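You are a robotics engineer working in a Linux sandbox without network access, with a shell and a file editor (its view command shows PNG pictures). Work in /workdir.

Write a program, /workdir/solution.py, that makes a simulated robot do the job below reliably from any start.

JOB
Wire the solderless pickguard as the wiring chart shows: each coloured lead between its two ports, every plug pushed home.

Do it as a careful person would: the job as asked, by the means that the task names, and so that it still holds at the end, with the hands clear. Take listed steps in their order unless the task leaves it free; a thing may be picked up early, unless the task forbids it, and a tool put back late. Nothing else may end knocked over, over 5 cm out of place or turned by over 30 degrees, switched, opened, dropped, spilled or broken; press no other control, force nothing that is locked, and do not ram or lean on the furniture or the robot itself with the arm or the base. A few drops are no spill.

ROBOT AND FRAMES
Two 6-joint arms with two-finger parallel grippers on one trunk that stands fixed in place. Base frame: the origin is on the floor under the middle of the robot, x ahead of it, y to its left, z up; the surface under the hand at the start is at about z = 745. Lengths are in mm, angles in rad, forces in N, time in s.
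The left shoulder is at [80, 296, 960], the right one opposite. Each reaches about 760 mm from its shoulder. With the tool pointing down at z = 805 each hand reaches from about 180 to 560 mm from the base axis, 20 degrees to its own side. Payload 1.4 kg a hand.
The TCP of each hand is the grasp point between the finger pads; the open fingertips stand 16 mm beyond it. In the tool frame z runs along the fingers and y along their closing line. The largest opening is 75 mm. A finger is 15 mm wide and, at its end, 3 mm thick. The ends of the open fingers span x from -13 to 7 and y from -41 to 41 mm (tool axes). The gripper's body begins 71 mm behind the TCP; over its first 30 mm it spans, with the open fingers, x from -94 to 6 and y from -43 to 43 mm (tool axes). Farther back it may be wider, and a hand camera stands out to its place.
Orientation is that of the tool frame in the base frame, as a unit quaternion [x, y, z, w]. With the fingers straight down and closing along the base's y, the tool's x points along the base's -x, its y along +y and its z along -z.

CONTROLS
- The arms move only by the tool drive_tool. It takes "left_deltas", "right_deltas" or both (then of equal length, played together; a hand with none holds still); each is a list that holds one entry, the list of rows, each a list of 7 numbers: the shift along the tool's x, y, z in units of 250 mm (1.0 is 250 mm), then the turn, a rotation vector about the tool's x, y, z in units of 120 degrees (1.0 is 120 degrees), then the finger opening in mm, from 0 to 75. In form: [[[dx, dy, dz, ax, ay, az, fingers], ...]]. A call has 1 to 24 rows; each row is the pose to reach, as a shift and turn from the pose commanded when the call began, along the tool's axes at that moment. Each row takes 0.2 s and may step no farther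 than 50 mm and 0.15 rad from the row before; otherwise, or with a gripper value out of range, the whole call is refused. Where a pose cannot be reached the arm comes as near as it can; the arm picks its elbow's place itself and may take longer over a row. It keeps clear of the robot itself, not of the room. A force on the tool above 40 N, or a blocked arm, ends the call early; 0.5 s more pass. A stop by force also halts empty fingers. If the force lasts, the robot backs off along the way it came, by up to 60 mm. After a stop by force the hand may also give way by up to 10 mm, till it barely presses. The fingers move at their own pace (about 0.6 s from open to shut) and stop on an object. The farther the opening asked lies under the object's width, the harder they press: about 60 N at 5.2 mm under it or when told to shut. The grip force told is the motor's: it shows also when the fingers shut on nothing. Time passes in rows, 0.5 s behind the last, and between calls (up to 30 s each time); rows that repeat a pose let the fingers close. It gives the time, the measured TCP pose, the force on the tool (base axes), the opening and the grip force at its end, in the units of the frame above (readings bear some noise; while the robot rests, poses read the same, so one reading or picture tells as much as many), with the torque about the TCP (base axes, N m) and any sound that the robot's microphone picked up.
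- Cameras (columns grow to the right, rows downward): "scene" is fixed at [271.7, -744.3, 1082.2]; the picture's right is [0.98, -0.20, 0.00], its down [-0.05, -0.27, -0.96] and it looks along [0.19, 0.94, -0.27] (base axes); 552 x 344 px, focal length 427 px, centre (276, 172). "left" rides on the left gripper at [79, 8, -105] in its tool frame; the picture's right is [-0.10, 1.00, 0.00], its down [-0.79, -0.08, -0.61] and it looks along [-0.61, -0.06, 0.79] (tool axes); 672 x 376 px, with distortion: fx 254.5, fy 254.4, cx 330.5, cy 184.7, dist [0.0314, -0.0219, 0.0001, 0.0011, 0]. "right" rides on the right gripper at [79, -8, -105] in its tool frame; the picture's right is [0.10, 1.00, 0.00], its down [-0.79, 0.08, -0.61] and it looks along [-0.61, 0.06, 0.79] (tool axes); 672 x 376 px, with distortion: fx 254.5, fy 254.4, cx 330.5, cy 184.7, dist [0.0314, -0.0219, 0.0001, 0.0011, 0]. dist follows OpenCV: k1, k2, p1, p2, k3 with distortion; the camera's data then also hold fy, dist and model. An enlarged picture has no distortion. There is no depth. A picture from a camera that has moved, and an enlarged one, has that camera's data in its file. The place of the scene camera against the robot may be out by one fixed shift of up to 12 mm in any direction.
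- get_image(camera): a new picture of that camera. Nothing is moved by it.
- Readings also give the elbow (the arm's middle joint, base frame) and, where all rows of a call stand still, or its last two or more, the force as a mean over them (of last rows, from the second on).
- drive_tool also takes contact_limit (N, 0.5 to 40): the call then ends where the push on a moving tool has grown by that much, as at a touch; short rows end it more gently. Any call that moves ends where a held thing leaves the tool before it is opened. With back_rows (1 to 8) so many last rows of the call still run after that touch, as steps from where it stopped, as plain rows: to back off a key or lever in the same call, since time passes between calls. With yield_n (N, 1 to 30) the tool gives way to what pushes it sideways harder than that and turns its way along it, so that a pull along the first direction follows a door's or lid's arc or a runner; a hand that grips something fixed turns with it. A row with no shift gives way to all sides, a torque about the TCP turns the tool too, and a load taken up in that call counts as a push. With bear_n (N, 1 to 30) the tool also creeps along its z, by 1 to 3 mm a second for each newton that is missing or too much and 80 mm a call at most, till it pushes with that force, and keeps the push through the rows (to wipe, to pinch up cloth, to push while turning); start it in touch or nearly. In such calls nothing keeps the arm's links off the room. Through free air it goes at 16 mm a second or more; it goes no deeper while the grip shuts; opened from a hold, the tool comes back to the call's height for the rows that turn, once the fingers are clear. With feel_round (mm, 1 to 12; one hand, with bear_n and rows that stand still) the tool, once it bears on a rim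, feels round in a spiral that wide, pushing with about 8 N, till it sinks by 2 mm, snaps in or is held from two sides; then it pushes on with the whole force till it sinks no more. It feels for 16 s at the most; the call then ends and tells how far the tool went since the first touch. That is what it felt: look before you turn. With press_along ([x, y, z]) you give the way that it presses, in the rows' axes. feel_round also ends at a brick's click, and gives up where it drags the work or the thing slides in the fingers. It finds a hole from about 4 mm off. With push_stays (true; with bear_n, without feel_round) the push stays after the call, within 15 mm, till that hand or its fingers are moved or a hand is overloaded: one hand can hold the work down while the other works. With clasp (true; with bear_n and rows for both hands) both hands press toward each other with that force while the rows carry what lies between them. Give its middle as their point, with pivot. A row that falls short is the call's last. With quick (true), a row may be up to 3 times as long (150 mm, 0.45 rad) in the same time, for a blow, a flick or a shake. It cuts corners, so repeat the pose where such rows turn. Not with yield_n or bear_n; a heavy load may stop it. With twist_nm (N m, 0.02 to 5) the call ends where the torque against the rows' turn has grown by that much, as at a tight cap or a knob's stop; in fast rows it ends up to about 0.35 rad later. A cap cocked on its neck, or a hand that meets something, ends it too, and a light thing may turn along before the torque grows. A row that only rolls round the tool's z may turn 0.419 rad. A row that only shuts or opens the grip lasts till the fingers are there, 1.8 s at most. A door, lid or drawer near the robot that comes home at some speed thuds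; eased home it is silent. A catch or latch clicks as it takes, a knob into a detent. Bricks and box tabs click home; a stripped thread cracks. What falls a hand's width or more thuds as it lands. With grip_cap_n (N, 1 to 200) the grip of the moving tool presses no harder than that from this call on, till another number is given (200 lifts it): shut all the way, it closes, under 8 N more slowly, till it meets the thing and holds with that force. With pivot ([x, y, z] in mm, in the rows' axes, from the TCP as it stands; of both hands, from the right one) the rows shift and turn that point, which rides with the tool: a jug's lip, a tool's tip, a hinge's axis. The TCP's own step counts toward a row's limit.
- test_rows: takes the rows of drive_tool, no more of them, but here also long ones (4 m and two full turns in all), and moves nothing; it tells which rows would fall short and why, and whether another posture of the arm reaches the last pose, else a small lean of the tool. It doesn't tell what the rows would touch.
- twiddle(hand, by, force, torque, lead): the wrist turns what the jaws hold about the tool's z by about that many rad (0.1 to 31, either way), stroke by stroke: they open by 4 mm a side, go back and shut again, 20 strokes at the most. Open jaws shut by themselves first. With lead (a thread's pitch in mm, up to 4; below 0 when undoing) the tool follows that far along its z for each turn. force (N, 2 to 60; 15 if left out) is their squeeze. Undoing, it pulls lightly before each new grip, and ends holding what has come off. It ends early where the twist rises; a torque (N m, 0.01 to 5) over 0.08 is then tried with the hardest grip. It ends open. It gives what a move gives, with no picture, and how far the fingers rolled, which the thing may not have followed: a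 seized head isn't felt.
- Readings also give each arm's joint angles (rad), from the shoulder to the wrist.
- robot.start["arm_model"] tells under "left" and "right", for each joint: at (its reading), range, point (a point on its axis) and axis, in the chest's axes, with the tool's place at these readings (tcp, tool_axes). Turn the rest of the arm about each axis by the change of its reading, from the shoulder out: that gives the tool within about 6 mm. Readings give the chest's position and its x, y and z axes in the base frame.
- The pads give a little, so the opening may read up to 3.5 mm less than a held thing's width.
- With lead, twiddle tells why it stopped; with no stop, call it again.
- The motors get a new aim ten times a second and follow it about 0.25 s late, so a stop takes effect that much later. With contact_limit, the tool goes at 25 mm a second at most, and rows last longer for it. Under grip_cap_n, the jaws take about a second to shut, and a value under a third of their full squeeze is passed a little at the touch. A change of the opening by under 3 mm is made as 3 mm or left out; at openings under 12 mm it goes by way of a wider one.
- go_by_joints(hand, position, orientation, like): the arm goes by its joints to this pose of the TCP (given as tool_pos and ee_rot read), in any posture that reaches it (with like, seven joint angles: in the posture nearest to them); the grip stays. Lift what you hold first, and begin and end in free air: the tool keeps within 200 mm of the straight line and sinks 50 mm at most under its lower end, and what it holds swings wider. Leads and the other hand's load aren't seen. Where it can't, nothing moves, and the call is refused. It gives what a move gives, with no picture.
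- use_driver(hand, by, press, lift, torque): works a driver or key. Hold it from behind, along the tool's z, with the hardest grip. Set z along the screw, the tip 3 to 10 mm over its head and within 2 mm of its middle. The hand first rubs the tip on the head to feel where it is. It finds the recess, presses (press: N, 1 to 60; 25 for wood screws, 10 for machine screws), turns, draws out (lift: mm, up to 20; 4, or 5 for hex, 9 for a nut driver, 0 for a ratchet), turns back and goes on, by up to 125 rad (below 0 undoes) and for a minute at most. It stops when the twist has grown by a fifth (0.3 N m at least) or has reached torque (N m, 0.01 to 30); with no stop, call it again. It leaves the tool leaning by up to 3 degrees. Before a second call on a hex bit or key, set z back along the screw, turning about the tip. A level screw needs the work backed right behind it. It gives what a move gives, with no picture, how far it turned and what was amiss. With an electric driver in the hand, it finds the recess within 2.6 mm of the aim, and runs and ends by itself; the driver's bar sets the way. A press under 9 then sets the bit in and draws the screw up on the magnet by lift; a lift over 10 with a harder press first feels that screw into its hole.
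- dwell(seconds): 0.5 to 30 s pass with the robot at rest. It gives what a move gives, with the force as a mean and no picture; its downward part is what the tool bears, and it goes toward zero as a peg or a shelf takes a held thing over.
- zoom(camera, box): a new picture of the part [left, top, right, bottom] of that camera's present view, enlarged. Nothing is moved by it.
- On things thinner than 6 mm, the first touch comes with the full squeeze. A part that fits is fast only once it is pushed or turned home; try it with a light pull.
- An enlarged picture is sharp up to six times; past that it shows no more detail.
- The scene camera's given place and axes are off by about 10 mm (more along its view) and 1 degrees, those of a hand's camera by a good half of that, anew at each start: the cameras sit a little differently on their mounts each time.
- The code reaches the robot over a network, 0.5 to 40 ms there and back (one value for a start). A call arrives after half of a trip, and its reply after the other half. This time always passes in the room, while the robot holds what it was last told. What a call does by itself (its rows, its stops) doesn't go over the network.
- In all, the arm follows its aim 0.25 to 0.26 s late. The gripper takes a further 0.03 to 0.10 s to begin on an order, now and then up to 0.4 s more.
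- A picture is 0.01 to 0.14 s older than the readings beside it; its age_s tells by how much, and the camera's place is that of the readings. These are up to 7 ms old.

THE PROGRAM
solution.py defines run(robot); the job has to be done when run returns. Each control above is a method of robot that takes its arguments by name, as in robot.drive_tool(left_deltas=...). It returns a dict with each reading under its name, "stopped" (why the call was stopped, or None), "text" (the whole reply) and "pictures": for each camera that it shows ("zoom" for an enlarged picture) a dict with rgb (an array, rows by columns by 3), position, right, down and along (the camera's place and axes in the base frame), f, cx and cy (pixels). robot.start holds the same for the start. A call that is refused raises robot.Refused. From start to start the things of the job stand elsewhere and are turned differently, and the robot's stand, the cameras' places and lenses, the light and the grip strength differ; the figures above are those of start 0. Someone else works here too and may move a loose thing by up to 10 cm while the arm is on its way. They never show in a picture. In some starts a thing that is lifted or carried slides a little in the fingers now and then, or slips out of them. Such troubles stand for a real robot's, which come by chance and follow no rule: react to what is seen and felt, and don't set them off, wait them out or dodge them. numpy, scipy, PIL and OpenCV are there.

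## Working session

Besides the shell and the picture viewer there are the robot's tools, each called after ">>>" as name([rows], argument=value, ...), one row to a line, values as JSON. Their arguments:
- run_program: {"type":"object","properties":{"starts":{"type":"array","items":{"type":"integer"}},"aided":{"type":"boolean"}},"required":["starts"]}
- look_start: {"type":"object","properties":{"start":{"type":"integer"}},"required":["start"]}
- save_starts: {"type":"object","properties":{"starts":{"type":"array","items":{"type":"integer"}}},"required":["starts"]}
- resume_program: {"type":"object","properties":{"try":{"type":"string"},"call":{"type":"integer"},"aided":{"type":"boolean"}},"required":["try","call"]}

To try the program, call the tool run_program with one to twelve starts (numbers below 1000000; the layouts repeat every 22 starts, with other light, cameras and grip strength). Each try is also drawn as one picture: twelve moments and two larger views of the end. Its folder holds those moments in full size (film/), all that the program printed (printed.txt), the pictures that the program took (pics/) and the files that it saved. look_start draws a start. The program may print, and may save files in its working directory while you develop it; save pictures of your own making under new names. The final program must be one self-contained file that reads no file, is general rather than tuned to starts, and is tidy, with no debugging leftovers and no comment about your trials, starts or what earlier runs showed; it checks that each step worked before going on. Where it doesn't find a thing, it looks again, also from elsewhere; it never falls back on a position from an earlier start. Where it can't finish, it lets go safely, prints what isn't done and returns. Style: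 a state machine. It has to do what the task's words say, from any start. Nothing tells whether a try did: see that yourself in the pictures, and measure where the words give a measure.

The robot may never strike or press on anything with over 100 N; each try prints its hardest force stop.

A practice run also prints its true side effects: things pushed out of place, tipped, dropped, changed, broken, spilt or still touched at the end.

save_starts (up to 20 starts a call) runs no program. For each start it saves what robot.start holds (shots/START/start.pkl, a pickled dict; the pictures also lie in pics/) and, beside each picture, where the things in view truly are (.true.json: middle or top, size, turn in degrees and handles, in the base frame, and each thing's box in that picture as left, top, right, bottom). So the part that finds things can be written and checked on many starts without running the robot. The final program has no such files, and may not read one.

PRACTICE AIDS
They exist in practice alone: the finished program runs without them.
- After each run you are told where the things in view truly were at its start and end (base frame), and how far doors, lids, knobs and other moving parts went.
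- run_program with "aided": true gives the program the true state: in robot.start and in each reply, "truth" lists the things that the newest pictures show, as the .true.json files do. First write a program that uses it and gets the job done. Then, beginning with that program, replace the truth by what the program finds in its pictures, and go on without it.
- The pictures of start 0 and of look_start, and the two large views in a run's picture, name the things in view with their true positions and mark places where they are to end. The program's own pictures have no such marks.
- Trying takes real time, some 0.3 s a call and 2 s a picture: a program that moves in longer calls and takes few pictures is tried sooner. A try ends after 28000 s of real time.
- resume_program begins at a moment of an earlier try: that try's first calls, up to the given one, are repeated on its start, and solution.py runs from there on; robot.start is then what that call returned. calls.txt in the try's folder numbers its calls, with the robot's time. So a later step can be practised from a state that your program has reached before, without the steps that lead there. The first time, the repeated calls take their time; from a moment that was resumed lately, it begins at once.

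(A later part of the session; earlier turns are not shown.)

```bash
cd /workdir; cat dev/plan.py dev/hand.py
```

```text
from pair import *

# ---------------------------------------------------------------------------
# Planning. Where a hand cannot reach a port, it puts its plug into a free one
# for the time being, and the plugs are then moved on one at a time.
# ---------------------------------------------------------------------------

CATCH_LEAN = 24

# Each side of the board is wired from the outside in, so that no slack lies on a free port.
LEFT_LEADS, RIGHT_LEADS, MIDDLE_LEAD = ("white", "yellow", "red"), ("orange", "black", "purple", "green"), "blue"


def least_lean(hand, place):
    """The least lean with which a hand works at a place with ease, else at all; None if it is out of reach."""
    for lean in LEANS:
        room = min(hand.room(shift(5, 0, 0) @ grasp_pose(place, lean, height)) for height in (30, 0))
        if room > (0.2 if lean < CATCH_LEAN else 0.1):
            return lean
    return None


def spans(a, b):
    """Whether a cord is long enough for plugs in these two ports."""
    return np.linalg.norm(HOLES[a] - HOLES[b]) < CORD - 30


def in_line(a, b):
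    """Whether the cord of a plug in one port is likely to lie on another."""
    x, y, _ = HOLES[b] - HOLES[a]
    return x > 25 and abs(y) < 0.9 * x


def left_of(a, b):
    """Whether one place is left of another. Of two that are nearly in line, the nearer counts as the left one."""
    return (a - b) @ (-0.1, 1, 0) > 0


def crosses(start, goal, fixed):
    """Whether a plug has to pass its partner on its way, which leaves a coil in the cord."""
    return left_of(start, fixed) != left_of(goal, fixed)


def outward(colour):
    """The side of the board, along its y, on which the slack of a lead is laid."""
    return 1 if colour in LEFT_LEADS else -1


def lifted_way(colour, start, port, fixed):
    """The way to a port for a plug whose partner is seated: so high that the cord does not drag round other plugs.

    A plug that ends up as the outer one goes out with the slack before it comes in.
    """
    outer = {fixed, port} == set(CHART[colour]) and left_of(HOLES[port], HOLES[fixed]) == (outward(colour) > 0)
    end = HOLES[fixed] + (8, 100 * outward(colour), 0) if outer else HOLES[port]
    places = np.linspace(start, end, 7)
    apart = np.linalg.norm((places - HOLES[fixed])[:, :2], axis=1)
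    places[:, 2] = PORT_TOP + np.sqrt(np.maximum((CORD - 42) ** 2 - apart ** 2, 35 ** 2))
    return places


class Planner:
    def __init__(self, bench):
        self.hands, self.to_base = bench.hands, inv(bench.base)
        self.lean = {(hand, port): least_lean(hand, HOLES[port]) for hand in self.hands for port in PORTS}
        self.misses = Counter()

    @contextmanager
    def trying(self, hand, port):
        """A hand that falls short of a port has to lean more there. One that misses it had better use another."""
        try:
            yield
        except OutOfReach:
            self.lean[hand, port] = next((lean for lean in LEANS if lean > (self.lean[hand, port] or 99) + 4), None)
            self.walks.cache_clear()
            raise
        except Missed:
            self.misses[hand, port] += 1
            self.walks.cache_clear()
            raise

    def strain(self, hand, port, lean):
        """The cost of plugging into a port, in moves of a plug. An arm that has to lean far aims badly."""
        return lean / 100 + 1.5 * (lean >= CATCH_LEAN) + 3 * self.misses[hand, port]

    def leftward(self, place):
        return apply(self.to_base, place)[1]

    def nearest_hand(self, place):
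        """The lean and the hand that best reach a place."""
        options = [(least_lean(hand, place) or 99, hand) for hand in self.hands]
        lean, hand = min(options, key=lambda option: (option[0], -option[1].side * self.leftward(place)))
        if lean not in LEANS:
            raise Trouble("a plug is out of reach")
        return lean, hand

    def mover(self, a, b):
        """The strain, the lean and the hand that take a plug from one port to another; None if neither hand can."""
        leans = {hand: max(self.lean[hand, a], self.lean[hand, b]) for hand in self.hands
                 if self.lean[hand, a] and self.lean[hand, b]}
        options = [(self.strain(hand, b, lean), lean, hand) for hand, lean in leans.items()]
        side = self.leftward((HOLES[a] + HOLES[b]) / 2)
        return min(options, key=lambda option: (option[0], -option[2].side * side), default=None)

    @lru_cache(None)
    def walks(self, goal, taken):
        """For each pair of ports that a lead's plugs may stand in: the cost of going on to the goal, and the next pair."""
        best, queue = {}, [(0.0, goal, goal), (0.0, goal[::-1], goal)]
        free = [port for port in PORTS if port not in taken]
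        movers = {pair: self.mover(*pair) for pair in product(PORTS, PORTS)}
        while queue:
            cost, pair, after = heapq.heappop(queue)
            if pair in best:
                continue
            best[pair] = cost, after
            for k, port in product((0, 1), free):
                moved, fixed = pair[k], pair[1 - k]
                before = (fixed, port) if k else (port, fixed)
                if before not in best and port not in pair and spans(port, fixed) and movers[port, moved]:
                    risk = 4 * crosses(HOLES[port], HOLES[moved], HOLES[fixed]) + 5 * in_line(fixed, moved)
                    heapq.heappush(queue, (cost + 1 + movers[port, moved][0] + risk, before, pair))
        return best

    def ports_for(self, hand):
        """The ports that a hand can serve, with the plug as it holds it or may catch it, and the strain of each."""
        limit = max(LEANS[0], lean_of(hand.hold) + 3.9) if hand.plug else CATCH_LEAN
        leans = {port: self.lean[hand, port] or 99 for port in PORTS}
        return {port: self.strain(hand, port, lean) for port, lean in leans.items() if lean <= limit}

    def first_ports(self, colour, taken, left, right):
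        """The best two ports to put a lead's plugs into first, among those given for each hand."""
        options = [(cost + 4 * left_of(HOLES[b], HOLES[a]) + left[a] + right[b], (a, b))
                   for (a, b), (cost, _) in self.walks(CHART[colour], taken).items()
                   if a in left and b in right and taken.isdisjoint((a, b))]
        if not options:
            raise Trouble(f"the ports of the {colour} lead are out of reach")
        return min(options)[1]

    def order(self):
        """The side of the board that is farther from the robot's middle comes first, while the other's ports are free."""
        sides = LEFT_LEADS + RIGHT_LEADS if self.leftward(np.zeros(3)) > 0 else RIGHT_LEADS + LEFT_LEADS
        return [*sides, MIDDLE_LEAD]


def doubtful(planner, plugs, side):
    """Those plugs on one side of the board that do not show well down in their ports, seen from above."""
    place = np.array([-75, 40 if side > 0 else -90, 170])
    hand = planner.nearest_hand(place * (1, 1, 0.3))[1]
    travel(hand, pointing(place, 15), 75)
    hand.fix()
    for plug in plugs:
        if (HOLES[plug.hole][1] + 30) * side > 0:
            fit = hand.look_closely(apply(inv(hand.pose), HOLES[plug.hole] + 9 * UP), hand.pose @ hand.mount)
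            standing = sight_standing(hand, plug, fit.camera)
            if standing is None or standing[2, 3] > PORT_TOP + 0.7:
                yield plug
from vision import *

# ---------------------------------------------------------------------------
# One arm with its gripper and camera
# ---------------------------------------------------------------------------


class Trouble(Exception):
    """A step did not work."""


class Stopped(Trouble):
    """The robot ended a move early."""


class Missed(Trouble):
    """A plug did not go into its port."""


class OutOfReach(Trouble):
    """An arm fell short of a row; `row` tells of which."""

    def __init__(self, name, row):
        super().__init__(f"the {name} hand cannot reach where it is to go")
        self.row = row


def pointing(place, lean=0.0, yaw=0.0):
    """The tool frame with the fingers down, leaning away from the robot by `lean` degrees."""
    return shift(*place) @ turn("z", yaw) @ turn("y", 180 - lean)


def play(moves):
    """Play a row for each aim in `moves`, a list of aims for each hand."""
    lead = next(iter(moves))
    for first in range(0, len(moves[lead]), 24):
        parts = {hand: aims[first:first + 24] for hand, aims in moves.items()}
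        reply = lead.robot.drive_tool(**{f"{hand.name}_deltas": [[hand.row(aim) for aim in part]] for hand, part in parts.items()})
        short = re.search(r"(left|right) hand out of reach\D*(\d+)", reply["text"])
        for hand in lead.bench.hands:
            hand.take(reply)
        lead.bench.sounds += " ".join(re.findall(r"heard:.*", reply["text"]))
        for hand, part in parts.items():
            hand.aim = hand.read @ twist(hand.lag) if reply["stopped"] or short else part[-1]
        lead.bench.note('drive', lead, reply=reply)  # DEV
        if reply["stopped"]:
            raise Stopped(reply["stopped"])
        if short:
            raise OutOfReach(short[1], first + int(short[2]) - 1)


def rows_through(moves, pace):
    """Fill in rows between the aims, as many for each hand."""
    rows = {hand: [] for hand in moves}
    for aims in zip(*moves.values()):
        starts = [rows[hand][-1] if rows[hand] else hand.aim for hand in moves]
        steps = np.array([untwist(inv(start) @ aim) for start, aim in zip(starts, aims)])
        n = int((np.linalg.norm(steps.reshape(-1, 2, 3), axis=2) / (pace, 0.11)).max()) + 1
        for hand, start, aim in zip(moves, starts, aims):
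            rows[hand] += [blend(start, aim, (k + 1) / n) for k in range(n)]
    return rows


def go_together(moves, pace=25.0):
    """Take one hand or both through free air along poses. A piece of the way that is out of reach is cut."""
    rows = rows_through({hand: [hand.aim_for(pose) for pose in poses] for hand, poses in moves.items()}, pace)
    for cut in (2, 3, 4, 6, None):
        try:
            play(rows)
            break
        except OutOfReach as trouble:
            if all(np.linalg.norm((hand.aim - aims[-1])[:3, 3]) < 12 for hand, aims in rows.items()):
                break
            if cut is None:
                raise
            rows = rows_through({hand: aims[trouble.row + cut:] or aims[-1:] for hand, aims in rows.items()}, pace)
    for hand in moves:
        hand.note_lag(0.4)
        hand.creeps = 0


class Hand:
    """Frames are in the board's frame, except `read` and `aim`, which are the robot's own figures."""

    MAX_LAG = np.array([10, 10, 10, 0.05, 0.05, 0.05])
    NOISE = np.array([0.8, 0.8, 0.8, 0.0044, 0.0044, 0.0044])
    PLAY = np.array([0.01, 0.004, 0.004, 0.008, 0.018, 0.018])

    def __init__(self, robot, name, bench):
        self.robot, self.name, self.bench = robot, name, bench
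        self.side = 1 if name == "left" else -1
        self.chain = Chain(robot.start["arm_model"][name], robot.start)
        self.take(robot.start)
        self.aim, self.opening, self.lag, self.creeps = self.read.copy(), 75.0, np.zeros(6), 0
        self.given_mount = self.mount = inv(self.read) @ Shot(robot.start["pictures"][name]).read
        self.mount_share = 0.3
        self.fixes, self.fault_sizes, self.latest = [], np.zeros(30), (np.zeros(3), np.zeros(6))
        self.plug, self.hold, self.square, self.missed = None, None, False, False
        self.wide, self.close, self.white = None, None, None

    @property
    def other(self):
        return next(hand for hand in self.bench.hands if hand is not self)

    def take(self, reply):
        get = lambda key: reply[f"{self.name}_{key}"]
        self.read = frame(Rot.from_quat(get("ee_rot")).as_matrix(), get("tool_pos"))
        self.width, self.force = get("gripper_width"), np.array(get("wrist_force"))
        self.joints = np.array(get("joint angles"))[self.chain.used]

    # The readings are some millimetres and degrees out. Each fix by the camera tells by how much.
    # The arm's faults are estimated from all fixes, and what they leave unexplained holds near the last one.

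    def error(self, read, q):
        at, rest = self.latest
        return twist(self.chain.faults(q) @ self.fault_sizes + rest * np.exp(-np.sum((read[:3, 3] - at) ** 2) / 70 ** 2))

    def learn(self, pose, keep=True):
        at, faults = self.read[:3, 3].copy(), self.chain.faults(self.joints)
        error = untwist(inv(self.bench.base @ self.read) @ pose)
        if keep:
            self.fixes = [fix for fix in self.fixes if np.linalg.norm(fix[0] - at) > 12]
            self.fixes.append((at, faults / self.NOISE[:, None], error / self.NOISE))
            A, b = np.vstack([fix[1] for fix in self.fixes]), np.hstack([fix[2] for fix in self.fixes])
            weight = np.ones(len(b))
            for _ in range(3):
                self.fault_sizes = np.linalg.solve((A.T * weight) @ A + np.eye(A.shape[1]), (A.T * weight) @ b)
                weight = 1 / (1 + ((A @ self.fault_sizes - b) / 3) ** 2)
        self.latest = at, error - faults @ self.fault_sizes

    @property
    def pose(self):
        return self.bench.base @ self.read @ self.error(self.read, self.joints)

    def reading_for(self, pose):
        plain, q = inv(self.bench.base) @ pose, self.joints
        read = plain @ inv(self.error(self.read, q))
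        for _ in range(2):
            q = self.chain.inverse(read, q)[0]
            read = plain @ inv(self.error(read, q))
        return read

    def room(self, pose):
        return self.chain.room(self.reading_for(pose), self.joints)

    def swing(self, start, goal):
        """Poses from a start to a goal along which all joints turn evenly, so that none is asked beyond its end."""
        ends = [self.chain.inverse(self.reading_for(pose), self.joints)[0] for pose in (start, goal)]
        reads = [(self.chain.forward(q)[0], q) for q in np.linspace(*ends, 6)]
        return [self.bench.base @ read @ self.error(read, q) for read, q in reads]

    # Moving. The soft joints come to rest short of their aim, by `lag`.

    def aim_for(self, pose):
        return self.reading_for(pose) @ twist(self.lag)

    def note_lag(self, gain):
        self.lag += gain * np.clip(untwist(inv(self.read) @ self.aim) - self.lag, -self.MAX_LAG, self.MAX_LAG)

    def row(self, aim):
        step = untwist(inv(self.aim) @ aim) / ([250] * 3 + [2 * np.pi / 3] * 3)
        return [*map(float, step), self.opening]

    def go(self, poses, opening=None, pace=25.0):
        self.opening = self.opening if opening is None else float(opening)
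        go_together({self: poses}, pace)

    def go_base(self, poses, opening=None, pace=40.0):
        self.go([self.bench.base @ pose for pose in poses], opening, pace)

    def settle(self):
        play({self: [self.aim] * 3})

    def grip(self, opening):
        self.opening = float(opening)
        self.settle()

    def upward(self, mm):
        """The shift that takes an aim up by so much."""
        return shift(*(self.read[:3, :3] @ self.pose[2, :3] * mm))

    def rise(self, mm, pace=2.0):
        play(rows_through({self: [self.upward(mm) @ self.aim]}, pace))

    def creep(self, pose, beyond=0.0):
        """Come down to a pose close by, and `beyond` it, with the play of each joint always taken up the same way."""
        aim = self.aim_for(pose)
        q = self.chain.inverse(aim, self.joints)[0]
        J = self.chain.forward(q)[1]
        lift = np.linalg.lstsq(J, (0, 0, 6, 0, 0, 0), rcond=None)[0].clip(-0.05, 0.05)
        back = lift + self.PLAY * (1, *np.sign(lift[1:4]), -np.sign(J[:3, 0] @ J[:3, 4]), 1)
        near = [aim @ inv(self.chain.forward(q)[0]) @ self.chain.forward(q + k * back)[0] for k in (1, 0.7, 0.45, 0.25, 0.1, 0)]
        down = [self.upward(-mm) @ aim for mm in np.linspace(0, beyond, int(np.ceil(beyond / 1.5)) + 1)[1:]]
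        play({self: rows_through({self: near[:1]}, 8)[self] + near + down})
        if not beyond:
            self.creeps += 1
            self.note_lag(1 / min(self.creeps, 5))

    # Looking

    def shot(self, point=None, zoom=1.0):
        """A picture, enlarged about a point given in the tool's frame."""
        box = np.array([0, 0, 672, 376])
        if point is not None:
            seen, half = apply(inv(self.mount), point), np.array([336, 189]) / zoom
            middle = np.clip(seen[:2] / seen[2] * 254.5 + (330.5, 184.7), half, box[2:] - half)
            box = np.r_[middle - half, middle + half]
        picture = self.robot.zoom(camera=self.name, box=[int(v) for v in box])["pictures"]["zoom"]
        shot = Shot(picture)
        shot.picture = picture  # DEV
        return self.mask(shot)

    def mask(self, shot, margin=1.2):
        """Mark where the grippers hide the view; the margin is in mm at the fingertips."""
        hulls = [apply(inv(self.mount), hull) for hull in hand_hulls(self.width)]
        beside = inv(self.pose @ self.mount) @ self.other.pose
        if np.linalg.norm(beside[:3, 3]) < 260:
            hulls += [hull for hull in (apply(beside, h) for h in hand_hulls(self.other.width)) if hull[:, 2].min() > 10]
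        shot.covered = shot.silhouette(hulls, margin * shot.f / 145)
        return shot

    def calibrate(self):
        """Find the camera's place on the gripper from the look of the fingertips. Tells whether they showed well."""
        shot, edges, fits = self.shot((0, 0, 8), 2.2), finger_edges(self.width), []
        shot.covered[:] = 0
        for depth in range(-18, 19, 6):
            start = self.given_mount @ shift(0, 0, depth)
            start = slid(start, shot, Trace(shot, edges, start).best_shift(shot.f * 0.1), 140 - depth)
            fits.append(Fit([shot], lambda eye: edges, self.given_mount, doubt(np.eye(4), 10, 0.7), (6, 4, 3, 2, 2), start))
        best = max(fits, key=lambda fit: fit.good)
        self.bench.note('calibrate', self, fit=best)  # DEV
        if best.share > self.mount_share:
            self.mount, self.mount_share = best.camera, best.share
        return best.share > 0.75

    def fit_board(self, prior, information, reach, step, variants):
        """The best fit of the board to the wide picture, searched within `reach` pixels of each variant of the prior."""
        starts = []
        for camera in (prior @ variant for variant in variants):
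            trace = Trace(self.wide, self.bench.edges(camera[:3, 3]), camera)
            if len(trace) < 60:
                raise Trouble(f"the {self.name} camera does not face the board")
            score, pixels = trace.match(reach, step)
            starts.append((score, slid(camera, self.wide, pixels, np.median(trace.edges.point[:, 2]))))
        fits = [Fit([self.wide], self.bench.edges, prior, information, (7, 5, 4, 3, 2, 2), start)
                for _, start in sorted(starts, key=lambda item: -item[0])[:4]]
        return max(fits, key=lambda fit: fit.share)

    def sight_board(self):
        """Take a wide picture and fit the board to it, searching farther if it is not where it is expected."""
        self.wide, prior = self.shot(), self.pose @ self.mount
        fit = self.fit_board(prior, doubt(inv(self.mount), 4, 1.5), 8, 1, [np.eye(4)])
        if fit.share < 0.62:
            variants = [shift(0, 0, depth) @ turn("z", roll) for depth in (-15, 0, 15) for roll in (-4, 0, 4)]
            fit = max(fit, self.fit_board(prior, doubt(inv(self.mount), 15, 4), 45, 3, variants), key=lambda fit: fit.share)
        return fit

    def fix(self, close=None, keep=True):
        """Find the tool's pose from a picture of the board; with `close`, also from an enlarged one about that point."""
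        fit = self.sight_board()
        if fit.share < 0.48 or np.linalg.norm((fit.camera @ inv(self.mount) - self.pose)[:3, 3]) > 5:
            self.bench.note('again', self, fit=fit)  # DEV
            self.settle()
            fit = self.sight_board()
        prior = self.pose @ self.mount  # DEV
        if fit.share < 0.48:
            self.bench.note('lost', self, fit=fit)  # DEV
            raise Trouble(f"the {self.name} camera does not recognise the board")
        if close is not None:
            fit = self.look_closely(close, fit.camera)
        self.bench.note('fix', self, fit=fit, prior=prior, close=close)  # DEV
        self.learn(fit.camera @ inv(self.mount), keep)

    def look_closely(self, point, camera):
        """Enlarge the view about a point, and fit the board to that and to the wide picture."""
        self.close = self.shot(point, 5.5)
        return Fit([self.wide, self.close], self.bench.edges, camera, doubt(inv(self.mount), 4, 1.5), (4, 3, 2, 2))
```

```bash
cd /workdir; cat dev/plugs.py dev/bench.py dev/devlog.py
```

```text
from bench import *

# ---------------------------------------------------------------------------
# Seeing plugs: in a hole, between the pads, and free
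# ---------------------------------------------------------------------------

BODY_MAP, NOSE_MAP = 8, 9


def sight_standing(hand, plug, camera):
    """The frame of a plug in its hole, from the last enlarged picture; None if it is not there."""
    fits, loose = [], plug.hole in RACK_HOLES
    for yaw in (0, -18, 18) if loose else (0,):
        prior = inv(plug.frame_in(plug.hole) @ turn("z", yaw)) @ camera
        information = doubt(inv(prior), *(((1.2, 1.2, 0.4), (4, 4, 10)) if loose else ((0.05, 0.3, 1.5), (1, 0.3, 2))))
        fits.append(Fit([hand.close], standing_plug, prior, information, (14, 10, 6, 4, 3, 2, 2)))
    best = max(fits, key=lambda fit: fit.good)
    hand.bench.note('standing', hand, fit=best, plug=plug, frame=camera @ inv(best.camera))  # DEV
    return camera @ inv(best.camera) if best.share > 0.36 and best.count > 50 else None


def sight_held(hand):
    """Find how the plug sits between the pads, from its four level edges in the last enlarged picture.

    How far it is from the camera hardly shows, and is kept; but a long shift is taken as a slide along its axis.
    """
    shot, eye, middle = hand.close, hand.mount[:3, 3], apply(hand.hold, MIDDLE)
    sight = unit((middle - eye) * (1, 0, 1))
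    across, steps, clear = np.cross((0, 1, 0), sight), np.arange(-24, 24, 0.1), []
    for strip in (np.arange(-2.4, 2.5, 0.2), np.r_[-5.1:-4.1:0.1, 4.2:5.2:0.1]):
        grid = middle + steps[:, None, None] * across + strip[:, None] * (0, 1, 0)
        profile = np.log(shot.sample(shot.smooth, shot.project(apply(inv(hand.mount), grid))) + 12).mean(1)
        change = np.linalg.norm(np.roll(profile, 3, 0) - np.roll(profile, -3, 0), axis=1)
        clear.append(change / (change + 0.17))
    corners = (-1.6, 0, -6.6), (-4, 0, 1), (-4.45, 0, BODY), (4, 0, 15.8)
    tilts, shifts = np.arange(-15, 15.1, 0.5), np.arange(-7, 7.01, 0.1)
    seen = np.array([apply(about(middle, turn("y", tilt)) @ hand.hold, corners) for tilt in tilts]) - eye
    places = (seen @ across + (0.4, 1, 0, -1)) / (seen @ sight) * ((middle - eye) @ sight)
    score = sum(np.interp(places[:, k, None] + shifts, steps, profile)
                for k, profile in enumerate((clear[0], clear[1], (clear[0] + clear[1]) / 2, clear[1])))
    i, j = np.unravel_index((score - 0.03 * shifts ** 2 - 0.013 * tilts[:, None] ** 2).argmax(), score.shape)
    near, axis = np.clip(shifts[j], -2, 2), hand.hold[:3, 2]
    hand.hold = shift(*(near * across + (shifts[j] - near) * axis / (axis @ across))) @ about(middle, turn("y", tilts[i])) @ hand.hold
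    hand.bench.note('held', hand, hold=hand.hold, a=shifts[j], t=tilts[i], sc=score[i, j], pics=[shot.picture['index']])  # DEV


def colour_maps(rgb, colour):
    """From 1 to 0: how like a lead's colour some colours (as shares of white) are, and how unlike black."""
    return 1 / (1 + (unlike(rgb, colour) / 3.5) ** 4), 1 - 1 / (1 + (rgb.mean(-1) / 0.33) ** 6)


def plug_marks(eye):
    """Points on and around a plug, seen from a place: for each the map that counts there, and its weight."""
    body = np.vstack([np.mgrid[-3:4:6, -4:5:8, 2:16:6.5].reshape(3, -1).T, BOOT + np.outer((0, 3), (1, 0, 0))])
    nose = np.mgrid[0:1, -2:3:2, -6:-1:2].reshape(3, -1).T
    nose = nose[~behind(nose, eye, np.array([(-5.8, 5.8, -6.8, 6.8, -0.8, BODY)]), 0)]
    rim = Edges.box((-5, 5, -6, 6, 0, BODY), ANY, 4).seen_from(eye)
    outward = unit(np.cross(rim.along, eye - rim.point))
    around = rim.point + 2 * outward * np.sign((outward * rim.out).sum(1, keepdims=True))
    parts = (body, BODY_MAP, 0.4 / len(body)), (around, BODY_MAP, -0.4 / len(around)), (nose, NOSE_MAP, -0.02)
    return (np.vstack([points for points, _, _ in parts]),
            *(np.concatenate([np.full(len(part[0]), part[k]) for part in parts]) for k in (1, 2)))


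@lru_cache(None)
def plug_looks():
    """A free plug in many attitudes, seen along z: its turn, and for each of its features a place, a map and a weight."""
    looks = []
    for k in range(200):
        view = Rot.from_euler("YZ", (np.arccos(1 - (k + 0.5) / 100), 2.39996 * k)).as_matrix()
        eye = MIDDLE - 180 * view[2]
        edges, (marks, kinds, weights) = loose_plug(eye), plug_marks(eye)
        length = np.linalg.norm(np.cross(edges.along, view[2]), axis=1) * np.where(edges.point[:, 2] < 0, 0.6, 1)
        edges = edges[np.searchsorted(length.cumsum(), (np.arange(50) + 0.5) / 50 * length.sum())]
        points = np.vstack([edges.point + unit(edges.out) * edges.round[:, None], marks]) - MIDDLE
        points /= 1 + points @ view[2][:, None] / 180
        for roll in range(0, 360, 12):
            R = turn("z", roll)[:3, :3] @ view
            directions = np.round(np.arctan2(edges.along @ R[1], edges.along @ R[0]) / np.pi * 8).astype(int) % 8
            looks.append((R, points @ R[:2].T, np.r_[directions, kinds], np.float32([0.02] * 50 + [*weights])))
    return looks


def feature_maps(shot, white, colour, plane, half):
    """For each square mm of a plane before the camera: the edges in eight directions, and the colour maps."""
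    grid = np.mgrid[-half:half + 1, -half:half + 1, 0:1].reshape(3, 2 * half + 1, -1).T
    pixels = shot.project(apply(plane, grid))
    rgb = shot.sample(cv2.GaussianBlur(shot.smooth, (0, 0), 0.4 * shot.f / plane[2, 3]), pixels)
    gx, gy = (cv2.Sobel(np.log(rgb + 12), -1, *d, ksize=1) for d in ((1, 0), (0, 1)))
    change = np.array([np.linalg.norm(gy * np.cos(a) - gx * np.sin(a), axis=2) for a in np.arange(8) * np.pi / 8])
    change = np.maximum(0, change - np.roll(change, 4, 0))
    maps = np.float32([*(cv2.GaussianBlur(c / (c + 0.15), (0, 0), 0.5) for c in change), *colour_maps(rgb / white, colour)])
    return maps * (shot.inside(pixels) & (shot.sample(shot.covered, pixels) == 0))


def guess_plugs(shot, white, colour, expected, reach, spread):
    """Frames that a plug may have in the camera's frame, within `reach` mm and `spread` degrees of an expected one."""
    point, found, guesses = apply(expected, MIDDLE), [], []
    right = unit(np.cross((0, 1, 0), point))
    plane = frame(np.c_[right, np.cross(unit(point), right), unit(point)], point)
    windows = sliding_window_view(feature_maps(shot, white, colour, plane, reach + 25), (2 * reach + 1,) * 2, (1, 2))
    attitude = (inv(plane) @ expected)[:3, :3]
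    for R, places, kinds, weights in plug_looks():
        for scale in (0.88, 1.0, 1.14) if (R * attitude).sum() > 0.99 + 2 * np.cos(spread * DEGREE) else ():
            x, y = np.round(places.T * scale).astype(int) + 25
            score = np.tensordot(weights, windows[kinds, y, x], 1)
            found.append((score.max(), np.unravel_index(score.argmax(), score.shape), scale, R))
    for _, (row, column), scale, R in sorted(found, key=lambda item: -item[0])[:500]:
        plug = frame(plane[:3, :3] @ R, apply(plane, (column - reach, row - reach, 0)) / scale) @ shift(*-MIDDLE)
        if all(angle(plug, other) > 20 or np.linalg.norm((plug - other)[:2, 3]) > 8 for other in guesses):
            guesses.append(plug)
        if len(guesses) > spread / 5:
            break
    return guesses


def fit_loose(shot, white, colour, start):
    """A fit of a free plug from a guess of its frame. Its `merit` also counts the colours."""
    reaches = np.geomspace(max(10, 2.4 * shot.f / start[2, 3]), 2, 7).round()
    fit = Fit([shot], loose_plug, inv(start), doubt(start @ shift(*MIDDLE), 12, 10), (*reaches, 2))
    marks, kinds, weights = plug_marks(fit.camera[:3, 3])
    body, nose = colour_maps(shot.sample(shot.smooth, shot.project(apply(inv(fit.camera), marks))[None])[0] / white, colour)
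    fit.merit = fit.share + weights @ np.where(kinds == BODY_MAP, body, nose) + 0.0004 * min(fit.count, 250)
    return fit


def sight_loose(hand, colour, expected, reach, spread, trust):
    """The frame of a free plug, or None. It is searched within `reach` mm and `spread` degrees of an expected frame.

    The plug's body looks alike from several sides; `trust` is how much the expected attitude and distance count.
    """
    camera = hand.pose @ hand.mount
    expected = inv(camera) @ expected
    shot = hand.shot(apply(hand.mount @ expected, MIDDLE), np.clip(0.72 * expected[2, 3] / (reach + 14), 1.5, 5.5))
    surprise = lambda seen: min(1, angle(seen, expected) / 60) + ((seen - expected)[2, 3] / 60) ** 2
    merit = lambda fit: fit.merit - trust * surprise(inv(fit.camera))
    guesses = guess_plugs(shot, hand.white, colour, expected, reach, spread)
    guesses += [shift(*(apply(guess, MIDDLE) - apply(expected, MIDDLE))) @ expected for guess in (expected, *guesses[:2])]
    fits = [fit_loose(shot, hand.white, colour, guess) for guess in guesses]
    alike = [turn("z", yaw) @ turn("x", flip) for yaw in (0, 90, 180, 270) for flip in (0, 180)]
    for turns in (alike, [turn(axis, degrees) for axis in "xyz" for degrees in (-12, 12)]):
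        fits += [fit_loose(shot, hand.white, colour, inv(best.camera) @ about(MIDDLE, T))
                 for best in sorted(fits, key=merit)[-2:] for T in turns]
    best = max(fits, key=merit)
    hand.bench.note('loose', hand, fit=best, frame=camera @ inv(best.camera), expected=expected, merit=best.merit, colour=colour, white=hand.white, args=(reach, spread, trust))  # DEV
    return camera @ inv(best.camera) if best.share > 0.45 and merit(best) + trust > 0.7 and best.count > 80 else None


def patches(hand, colour):
    """Places where the last wide picture shows a patch of a lead's colour, about as big as a plug; the clearest first."""
    shot, camera, bench = hand.wide, hand.pose @ hand.mount, hand.bench
    flat, boxes = np.mgrid[-190:136:2, -430:380:2].reshape(2, -1).T, bench.boxes()
    places = np.c_[flat, bench.clear_height(flat, 0.1) + 7]
    grid = places.reshape(163, -1, 3)
    seen = apply(inv(camera), grid)
    pixels = shot.project(seen)
    sockets = [apply(inv(camera), [*product(*box.reshape(3, 2))]) for box in boxes if box[5] >= PORT_TOP]
    hidden = shot.covered | shot.silhouette([hull for hull in sockets if hull[:, 2].min() > 10], 1)
    shown = shot.inside(pixels) & (seen[..., 2] > 50) & (shot.sample(hidden, pixels) == 0)
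    shown &= ~behind(places, camera[:3, 3], boxes).reshape(shown.shape)
    like = np.float32(colour_maps(shot.sample(shot.smooth, pixels) / hand.white, colour)[0] * shown)
    score = cv2.blur(cv2.erode(like, np.ones((3, 3))), (3, 3)) - 1.2 * cv2.blur(like, (19, 19))
    peaks = (score > 0.2) & (score >= cv2.dilate(score, np.ones((19, 19))))
    return grid[peaks][np.argsort(-score[peaks])][:5]
from hand import *

# ---------------------------------------------------------------------------
# What is known of the bench
# ---------------------------------------------------------------------------


class Plug:
    """`facing` is 1 where the cord leaves along the board's x, and -1 where it leaves against it.

    `hanging` is the direction, in the plug's frame, that points up when it hangs from its cord.
    """

    def __init__(self, colour, facing, hole):
        self.colour, self.facing, self.hole = colour, facing, hole
        self.row, self.hanging = HOLES[hole][1], STRAIGHT
        self.proud, self.presses, self.releases = False, 0, 0

    def frame_in(self, hole, height=0.0):
        return shift(*(HOLES[hole] + height * UP)) @ turn("z", 90 - 90 * self.facing)


class Bench:
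    def __init__(self):
        self.base = np.eye(4)
        self.hands, self.plugs, self.sounds = [], [], ""
        self.fixed_edges, self.fixed_boxes = board_model()
        self.plug_edges = Edges.box((-5, 5, -6, 6, 0, BODY), ANY, 2.0, 1.0)
        self.note = lambda *a, **k: None  # DEV

    def partner(self, plug):
        return next(other for other in self.plugs if other.colour == plug.colour and other is not plug)

    def boxes(self):
        plugs = [np.repeat(HOLES[plug.hole], 2) + (-5, 5, -6, 6, 0, BODY) for plug in self.plugs if plug.hole]
        return np.vstack([self.fixed_boxes, *plugs])

    def edges(self, eye):
        """The edges that show from a place."""
        plugs = [self.plug_edges.moved(shift(*HOLES[plug.hole])) for plug in self.plugs if plug.hole]
        edges = Edges.join([self.fixed_edges, *plugs]).seen_from(eye)
        surface = edges.point + unit(edges.out) * (edges.round[:, None] + 0.2)
        return edges[~behind(surface, eye, self.boxes())]

    def clear_height(self, places, reach=14.0):
        """The top of whatever stands within `reach` of each place."""
        boxes, xy = self.boxes(), np.asarray(places)[:, None, :2]
        gap = np.linalg.norm(np.maximum(0, np.maximum(boxes[:, [0, 2]] - xy, xy - boxes[:, [1, 3]])), axis=2)
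        return np.where(gap < reach, boxes[:, 5], 0).max(1)


def board_candidates(shot):
    """Likely frames of the board in the base frame, from the pattern of its green circuit boards."""
    cell, level = 3.0, 745 + DECK
    x, y = np.mgrid[100:760:cell, -450:450:cell]
    seen = apply(inv(shot.read), np.stack([x, y, np.full_like(x, level)], -1))
    pixels = shot.project(seen)
    rgb = shot.sample(shot.smooth, pixels) / np.median(shot.smooth.max(2))
    visible = shot.inside(pixels) & (seen[..., 2] > 50) & (shot.sample(shot.covered, pixels) == 0)
    green = np.clip(((rgb[..., 1] - rgb[..., 0]) / (rgb.sum(2) + 0.15) - 0.02) * 12, 0, 1)
    evidence = np.where(visible, green - 0.3, 0).astype(np.float32)
    found = []
    for yaw in range(-24, 25, 4):
        grid = np.mgrid[-60:61, -60:61].transpose(1, 2, 0) * cell @ turn("z", yaw)[:2, :2]
        u, v = grid[..., 0], grid[..., 1]
        pattern = np.any([(u > a) & (u < b) & (v > c) & (v < d) for a, b, c, d in CIRCUIT_BOARDS], 0).astype(np.float32)
        pattern -= 0.7 * cv2.GaussianBlur(pattern, (0, 0), 5)
        score = cv2.filter2D(evidence, -1, pattern, borderType=cv2.BORDER_CONSTANT)
        at = np.unravel_index(score.argmax(), score.shape)
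        found.append((score[at], shift(x[at], y[at], level - DECK) @ turn("z", yaw)))
    return [board for _, board in sorted(found, key=lambda item: -item[0])[:3]]


def find_board(shot, bench):
    """The best fit of the board's edges to a picture taken from above."""
    fits = []
    for board in board_candidates(shot):
        for rise in (-14, 0, 14):
            camera = inv(board) @ shot.read
            middle = apply(inv(camera), (-45, -20, DECK))
            camera = camera @ shift(*(-unit(middle) * rise))
            trace = Trace(shot, bench.edges(camera[:3, 3]), camera)
            if len(trace) > 300:
                start = slid(camera, shot, trace.best_shift(7), middle[2])
                fits.append(Fit([shot], bench.edges, camera, doubt(shift(*middle), 15, 5), (7, 6, 5, 4, 3, 3, 2, 2), start))
                if fits[-1].share > 0.66:
                    return fits[-1]
    return max((fit for fit in fits if fit.share > 0.5), key=lambda fit: fit.good, default=None)


def colour_at(shot, camera, points):
    """The middle colour that a picture shows at some points; None if most are hidden."""
    seen = apply(inv(camera), points)
    pixels = shot.project(seen)[None]
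    shown = (seen[:, 2] > 30) & shot.inside(pixels)[0] & (shot.sample(shot.covered, pixels)[0] == 0)
    return np.median(shot.sample(shot.smooth, pixels)[0, shown], 0) if shown.mean() > 0.3 else None


def white_of(hand):
    """The colour of the ports' white tops in the hand's last wide picture."""
    rims = [HOLES[port] + (x, y, 0) for port in PORTS for x, y in ((-6, -6), (-6, 6), (-5, 0), (0, 7), (0, -7))]
    camera = hand.pose @ hand.mount
    colours = [colour_at(hand.wide, camera, points) for points in np.reshape(rims, (len(PORTS), -1, 3))]
    return np.percentile([colour for colour in colours if colour is not None], 60, axis=0)


def unlike(rgb, colour):
    """How far colours, as shares of white, are from a named one, in usual deviations."""
    rgb, known = np.maximum(rgb, 0.02), np.array(COLOURS[colour])
    total = rgb.sum(-1)
    hue = np.linalg.norm(rgb / total[..., None] - known / known.sum(), axis=-1)
    return np.hypot(hue / 0.035, np.log(total / known.sum()) / 0.35)


def read_racks(hands):
    """The colour of the lead in each row of the racks; None if too many rows are hidden."""
    inside = np.mgrid[-2:3:2, -2:3:2, 7:14:3].reshape(3, -1).T
    names, cost = list(CHART), np.zeros((len(RACK_ROWS), len(CHART)))
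    for row, y in enumerate(RACK_ROWS):
        hand = hands[y < 0]
        seen = [colour_at(hand.wide, hand.pose @ hand.mount, inside + (x, y, RACK_TOP)) for x in RACK_ENDS]
        seen = [rgb / hand.white for rgb in seen if rgb is not None]
        if seen:
            rgb = max(seen, key=lambda rgb: unlike(rgb, "wood"))
            cost[row] = [min(unlike(rgb, name), 6) for name in names]
    rows, columns = linear_sum_assignment(cost)
    hands[0].bench.note('colours', cost=np.round(cost[rows, columns], 1), names=[names[column] for column in columns])  # DEV
    return [names[column] for column in columns] if (~cost.any(1)).sum() < 2 else None
"""development logging"""
import machine
from machine import *
import pickle,time,traceback
np.set_printoptions(precision=2,suppress=True,linewidth=220)
class Spy:
    def __init__(s,robot): s.r=robot; s.start=robot.start; s.Refused=robot.Refused; s.n=0; s.z=-1; s.last=robot.start
    def __getattr__(s,k):
        f=getattr(s.r,k)
        def g(**kw):
            r=f(**kw); s.n+=1; s.lastany=r; s.last=r if 't' in r else s.last
            if k=='zoom': s.z+=1; r['pictures']['zoom']['index']=s.z
            return r
        return g
def snapshot(job):
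    hs=[{k:(job.bench.plugs.index(v) if k=='plug' and v else v) for k,v in vars(h).items() if k not in('robot','bench','wide','close')} for h in job.hands]
    return dict(hands=hs,base=job.bench.base,plugs=[dict(vars(p)) for p in job.bench.plugs],pivot=job.pivot,colour=job.colour,targets={h.name:t for h,t in job.targets.items()},first=job.first and job.first.name,setbacks=job.setbacks.copy(),lean=job.planner and {(h.name,p):l for (h,p),l in job.planner.lean.items()})
def restore(job,s):
    b=job.bench; b.base=s['base']; b.plugs=[]
    for d in s['plugs']: p=Plug(d['colour'],d['facing'],'NECK'); vars(p).update(d); b.plugs.append(p)
    N={h.name:h for h in job.hands}
    for h,d in zip(job.hands,s['hands']):
        vars(h).update(d); h.plug=None if d['plug'] is None else b.plugs[d['plug']]
    job.pivot,job.colour,job.setbacks=s['pivot'],s['colour'],s['setbacks']; job.targets={N[k]:v for k,v in s['targets'].items()}; job.first=N.get(s['first'])
    if s['lean']: job.planner=Planner(b); pass
class Log:
    def __init__(s,spy,hook=None): s.spy=spy; s.ev=[]; s.f=open('notes.txt','w'); s.hook=hook; s.snaps={}; s.t0=time.time(); s.say('start',time.strftime('%H:%M:%S')); s.c0=time.process_time()
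    def say(s,*a): print(f"{s.spy.n} t{s.spy.last['t']}",*a,file=s.f,flush=True)
    def __call__(s,kind,hand=None,**k):
        if kind in('state','trouble'):
            job=k['job']; s.snaps[s.spy.n]=pickle.dumps((snapshot(job),k['state'].name if kind=='state' else 'RECOVER'))
            if kind=='state': s.say('=====',k['state'].name,job.colour,list(job.targets.values()),'real %.0f cpu %.0f'%(time.time()-s.t0,time.process_time()-s.c0))
            else: s.say('!!!!! TROUBLE',k['trouble'])
            if s.hook: s.hook(kind,job,k.get('state'))
            return
        e=dict(kind=kind,n=s.spy.n); fit=k.pop('fit',None); plug=k.pop('plug',None)
        if hand is not None: e.update(hand=hand.name,mount=hand.mount,width=hand.width,read=hand.read,joints=hand.joints,pose=hand.pose,plugs=[(p.colour,p.facing,p.hole) for p in hand.bench.plugs])
        if fit is not None: e.update(camera=fit.camera,share=fit.share,count=fit.count,pics=[t.shot.picture.get('index') for t in getattr(fit,'traces',[])])
        if plug is not None: e['plug']=(plug.colour,plug.facing,plug.hole)
        h=hand.name[0] if hand else ''
        if kind=='drive':
            ex=[l for l in k['reply']['text'].split('\n') if not l.startswith(('left_','right_','chest','t:','left joints','right joints','stops so far'))]
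            if ex or k['reply']['stopped']: s.say(h,'drive',ex,k['reply']['stopped'],'F',hand.force,'w',hand.width)
            return
        e.update(k); s.ev.append(e)
        if kind=='fix':
            T=fit.camera@inv(hand.mount); P=k['prior']@inv(hand.mount)
            s.say(h,'  fix',T[:3,3],'jump',T[:3,3]-P[:3,3],'%.1f deg share %.2f'%(angle(T,P),fit.share),fit.count,e['pics'],'w',hand.width)
        elif 'frame' in k:
            F=k['frame']; s.say(h,'   ',kind,e.get('plug',''),F[:3,3],'up',np.degrees(F[:3,2][:2]),'yaw %.0f'%np.degrees(np.arctan2(F[1,0],F[0,0])),'share %.2f'%fit.share,fit.count,e['pics'],*(['merit %.2f'%k['merit'],'off %.0f deg'%angle(inv(fit.camera),k['expected']),(inv(fit.camera)-k['expected'])[:3,3]] if 'merit' in k else []))
        elif kind=='held': H=k['hold']; s.say(h,'    held',H[:3,3],'lean %.1f a %.1f t %.1f score %.2f'%(lean_of(H),k['a'],k['t'],k['sc']),k['pics'])
        elif fit is not None: s.say(h,kind,fit.camera[:3,3],'share %.2f'%fit.share,fit.count,e['pics'])
        else: s.say(h,'    ',kind,*[f'{a}={np.round(b,2) if isinstance(b,(float,np.ndarray)) else b}' for a,b in k.items() if a!='camera'])
    def save(s): pickle.dump(s.ev,open('log.pkl','wb')); pickle.dump(s.snaps,open('snaps.pkl','wb'))
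def launch(robot,hook=None,resume=None,body=None,state=None):
    """resume=(run folder prefix, call number as in notes.txt)"""
    import glob
    spy=Spy(robot); first=None
    if resume:
        snap,first=pickle.loads(pickle.load(open(glob.glob(f'/workdir/runs/{resume[0]}*')[0]+'/snaps.pkl','rb'))[resume[1]])
        spy.start=dict(pickle.load(open('/workdir/shots/0/start.pkl','rb'))); spy.n=resume[1]; spy.last=robot.start if 't' in robot.start else {'t':0}
    job=Job(spy); log=job.bench.note=Log(spy,hook)
    if resume: restore(job,snap); first=State[state or first]; job.calibrate=lambda: first
    try:
        if body: body(job)
        else: job.run()
    except StopIteration: pass
    finally: log.say('END real %.0f cpu %.0f'%(time.time()-log.t0,time.process_time()-log.c0)); log.save()
    return job
def overview(job,y=0,x=-60,z=150,hand=None):
    hand=hand or job.hands[int(job.planner.leftward((x,y,0))<0)]
    travel(hand,pointing((x,y,z),20),75); s=hand.shot((20,0,90),2); job.bench.note('OVERVIEW',hand,pics=[s.picture['index']])
def scene(job,p,zoom=3):
    c=job.robot.start['pictures']['scene']; bench=job.bench
    d=apply(inv(bench.base),p)-c['position'];u=c['cx']+c['f']*d@c['right']/(d@c['along']);v=c['cy']+c['f']*d@c['down']/(d@c['along']);w,h=276/zoom,172/zoom
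    u=np.clip(u,w,552-w);v=np.clip(v,h,344-h)
    r=job.robot.zoom(camera='scene',box=[int(u-w),int(v-h),int(u+w),int(v+h)]); bench.note.say('SCENE',r['pictures']['zoom']['index']); return r
```

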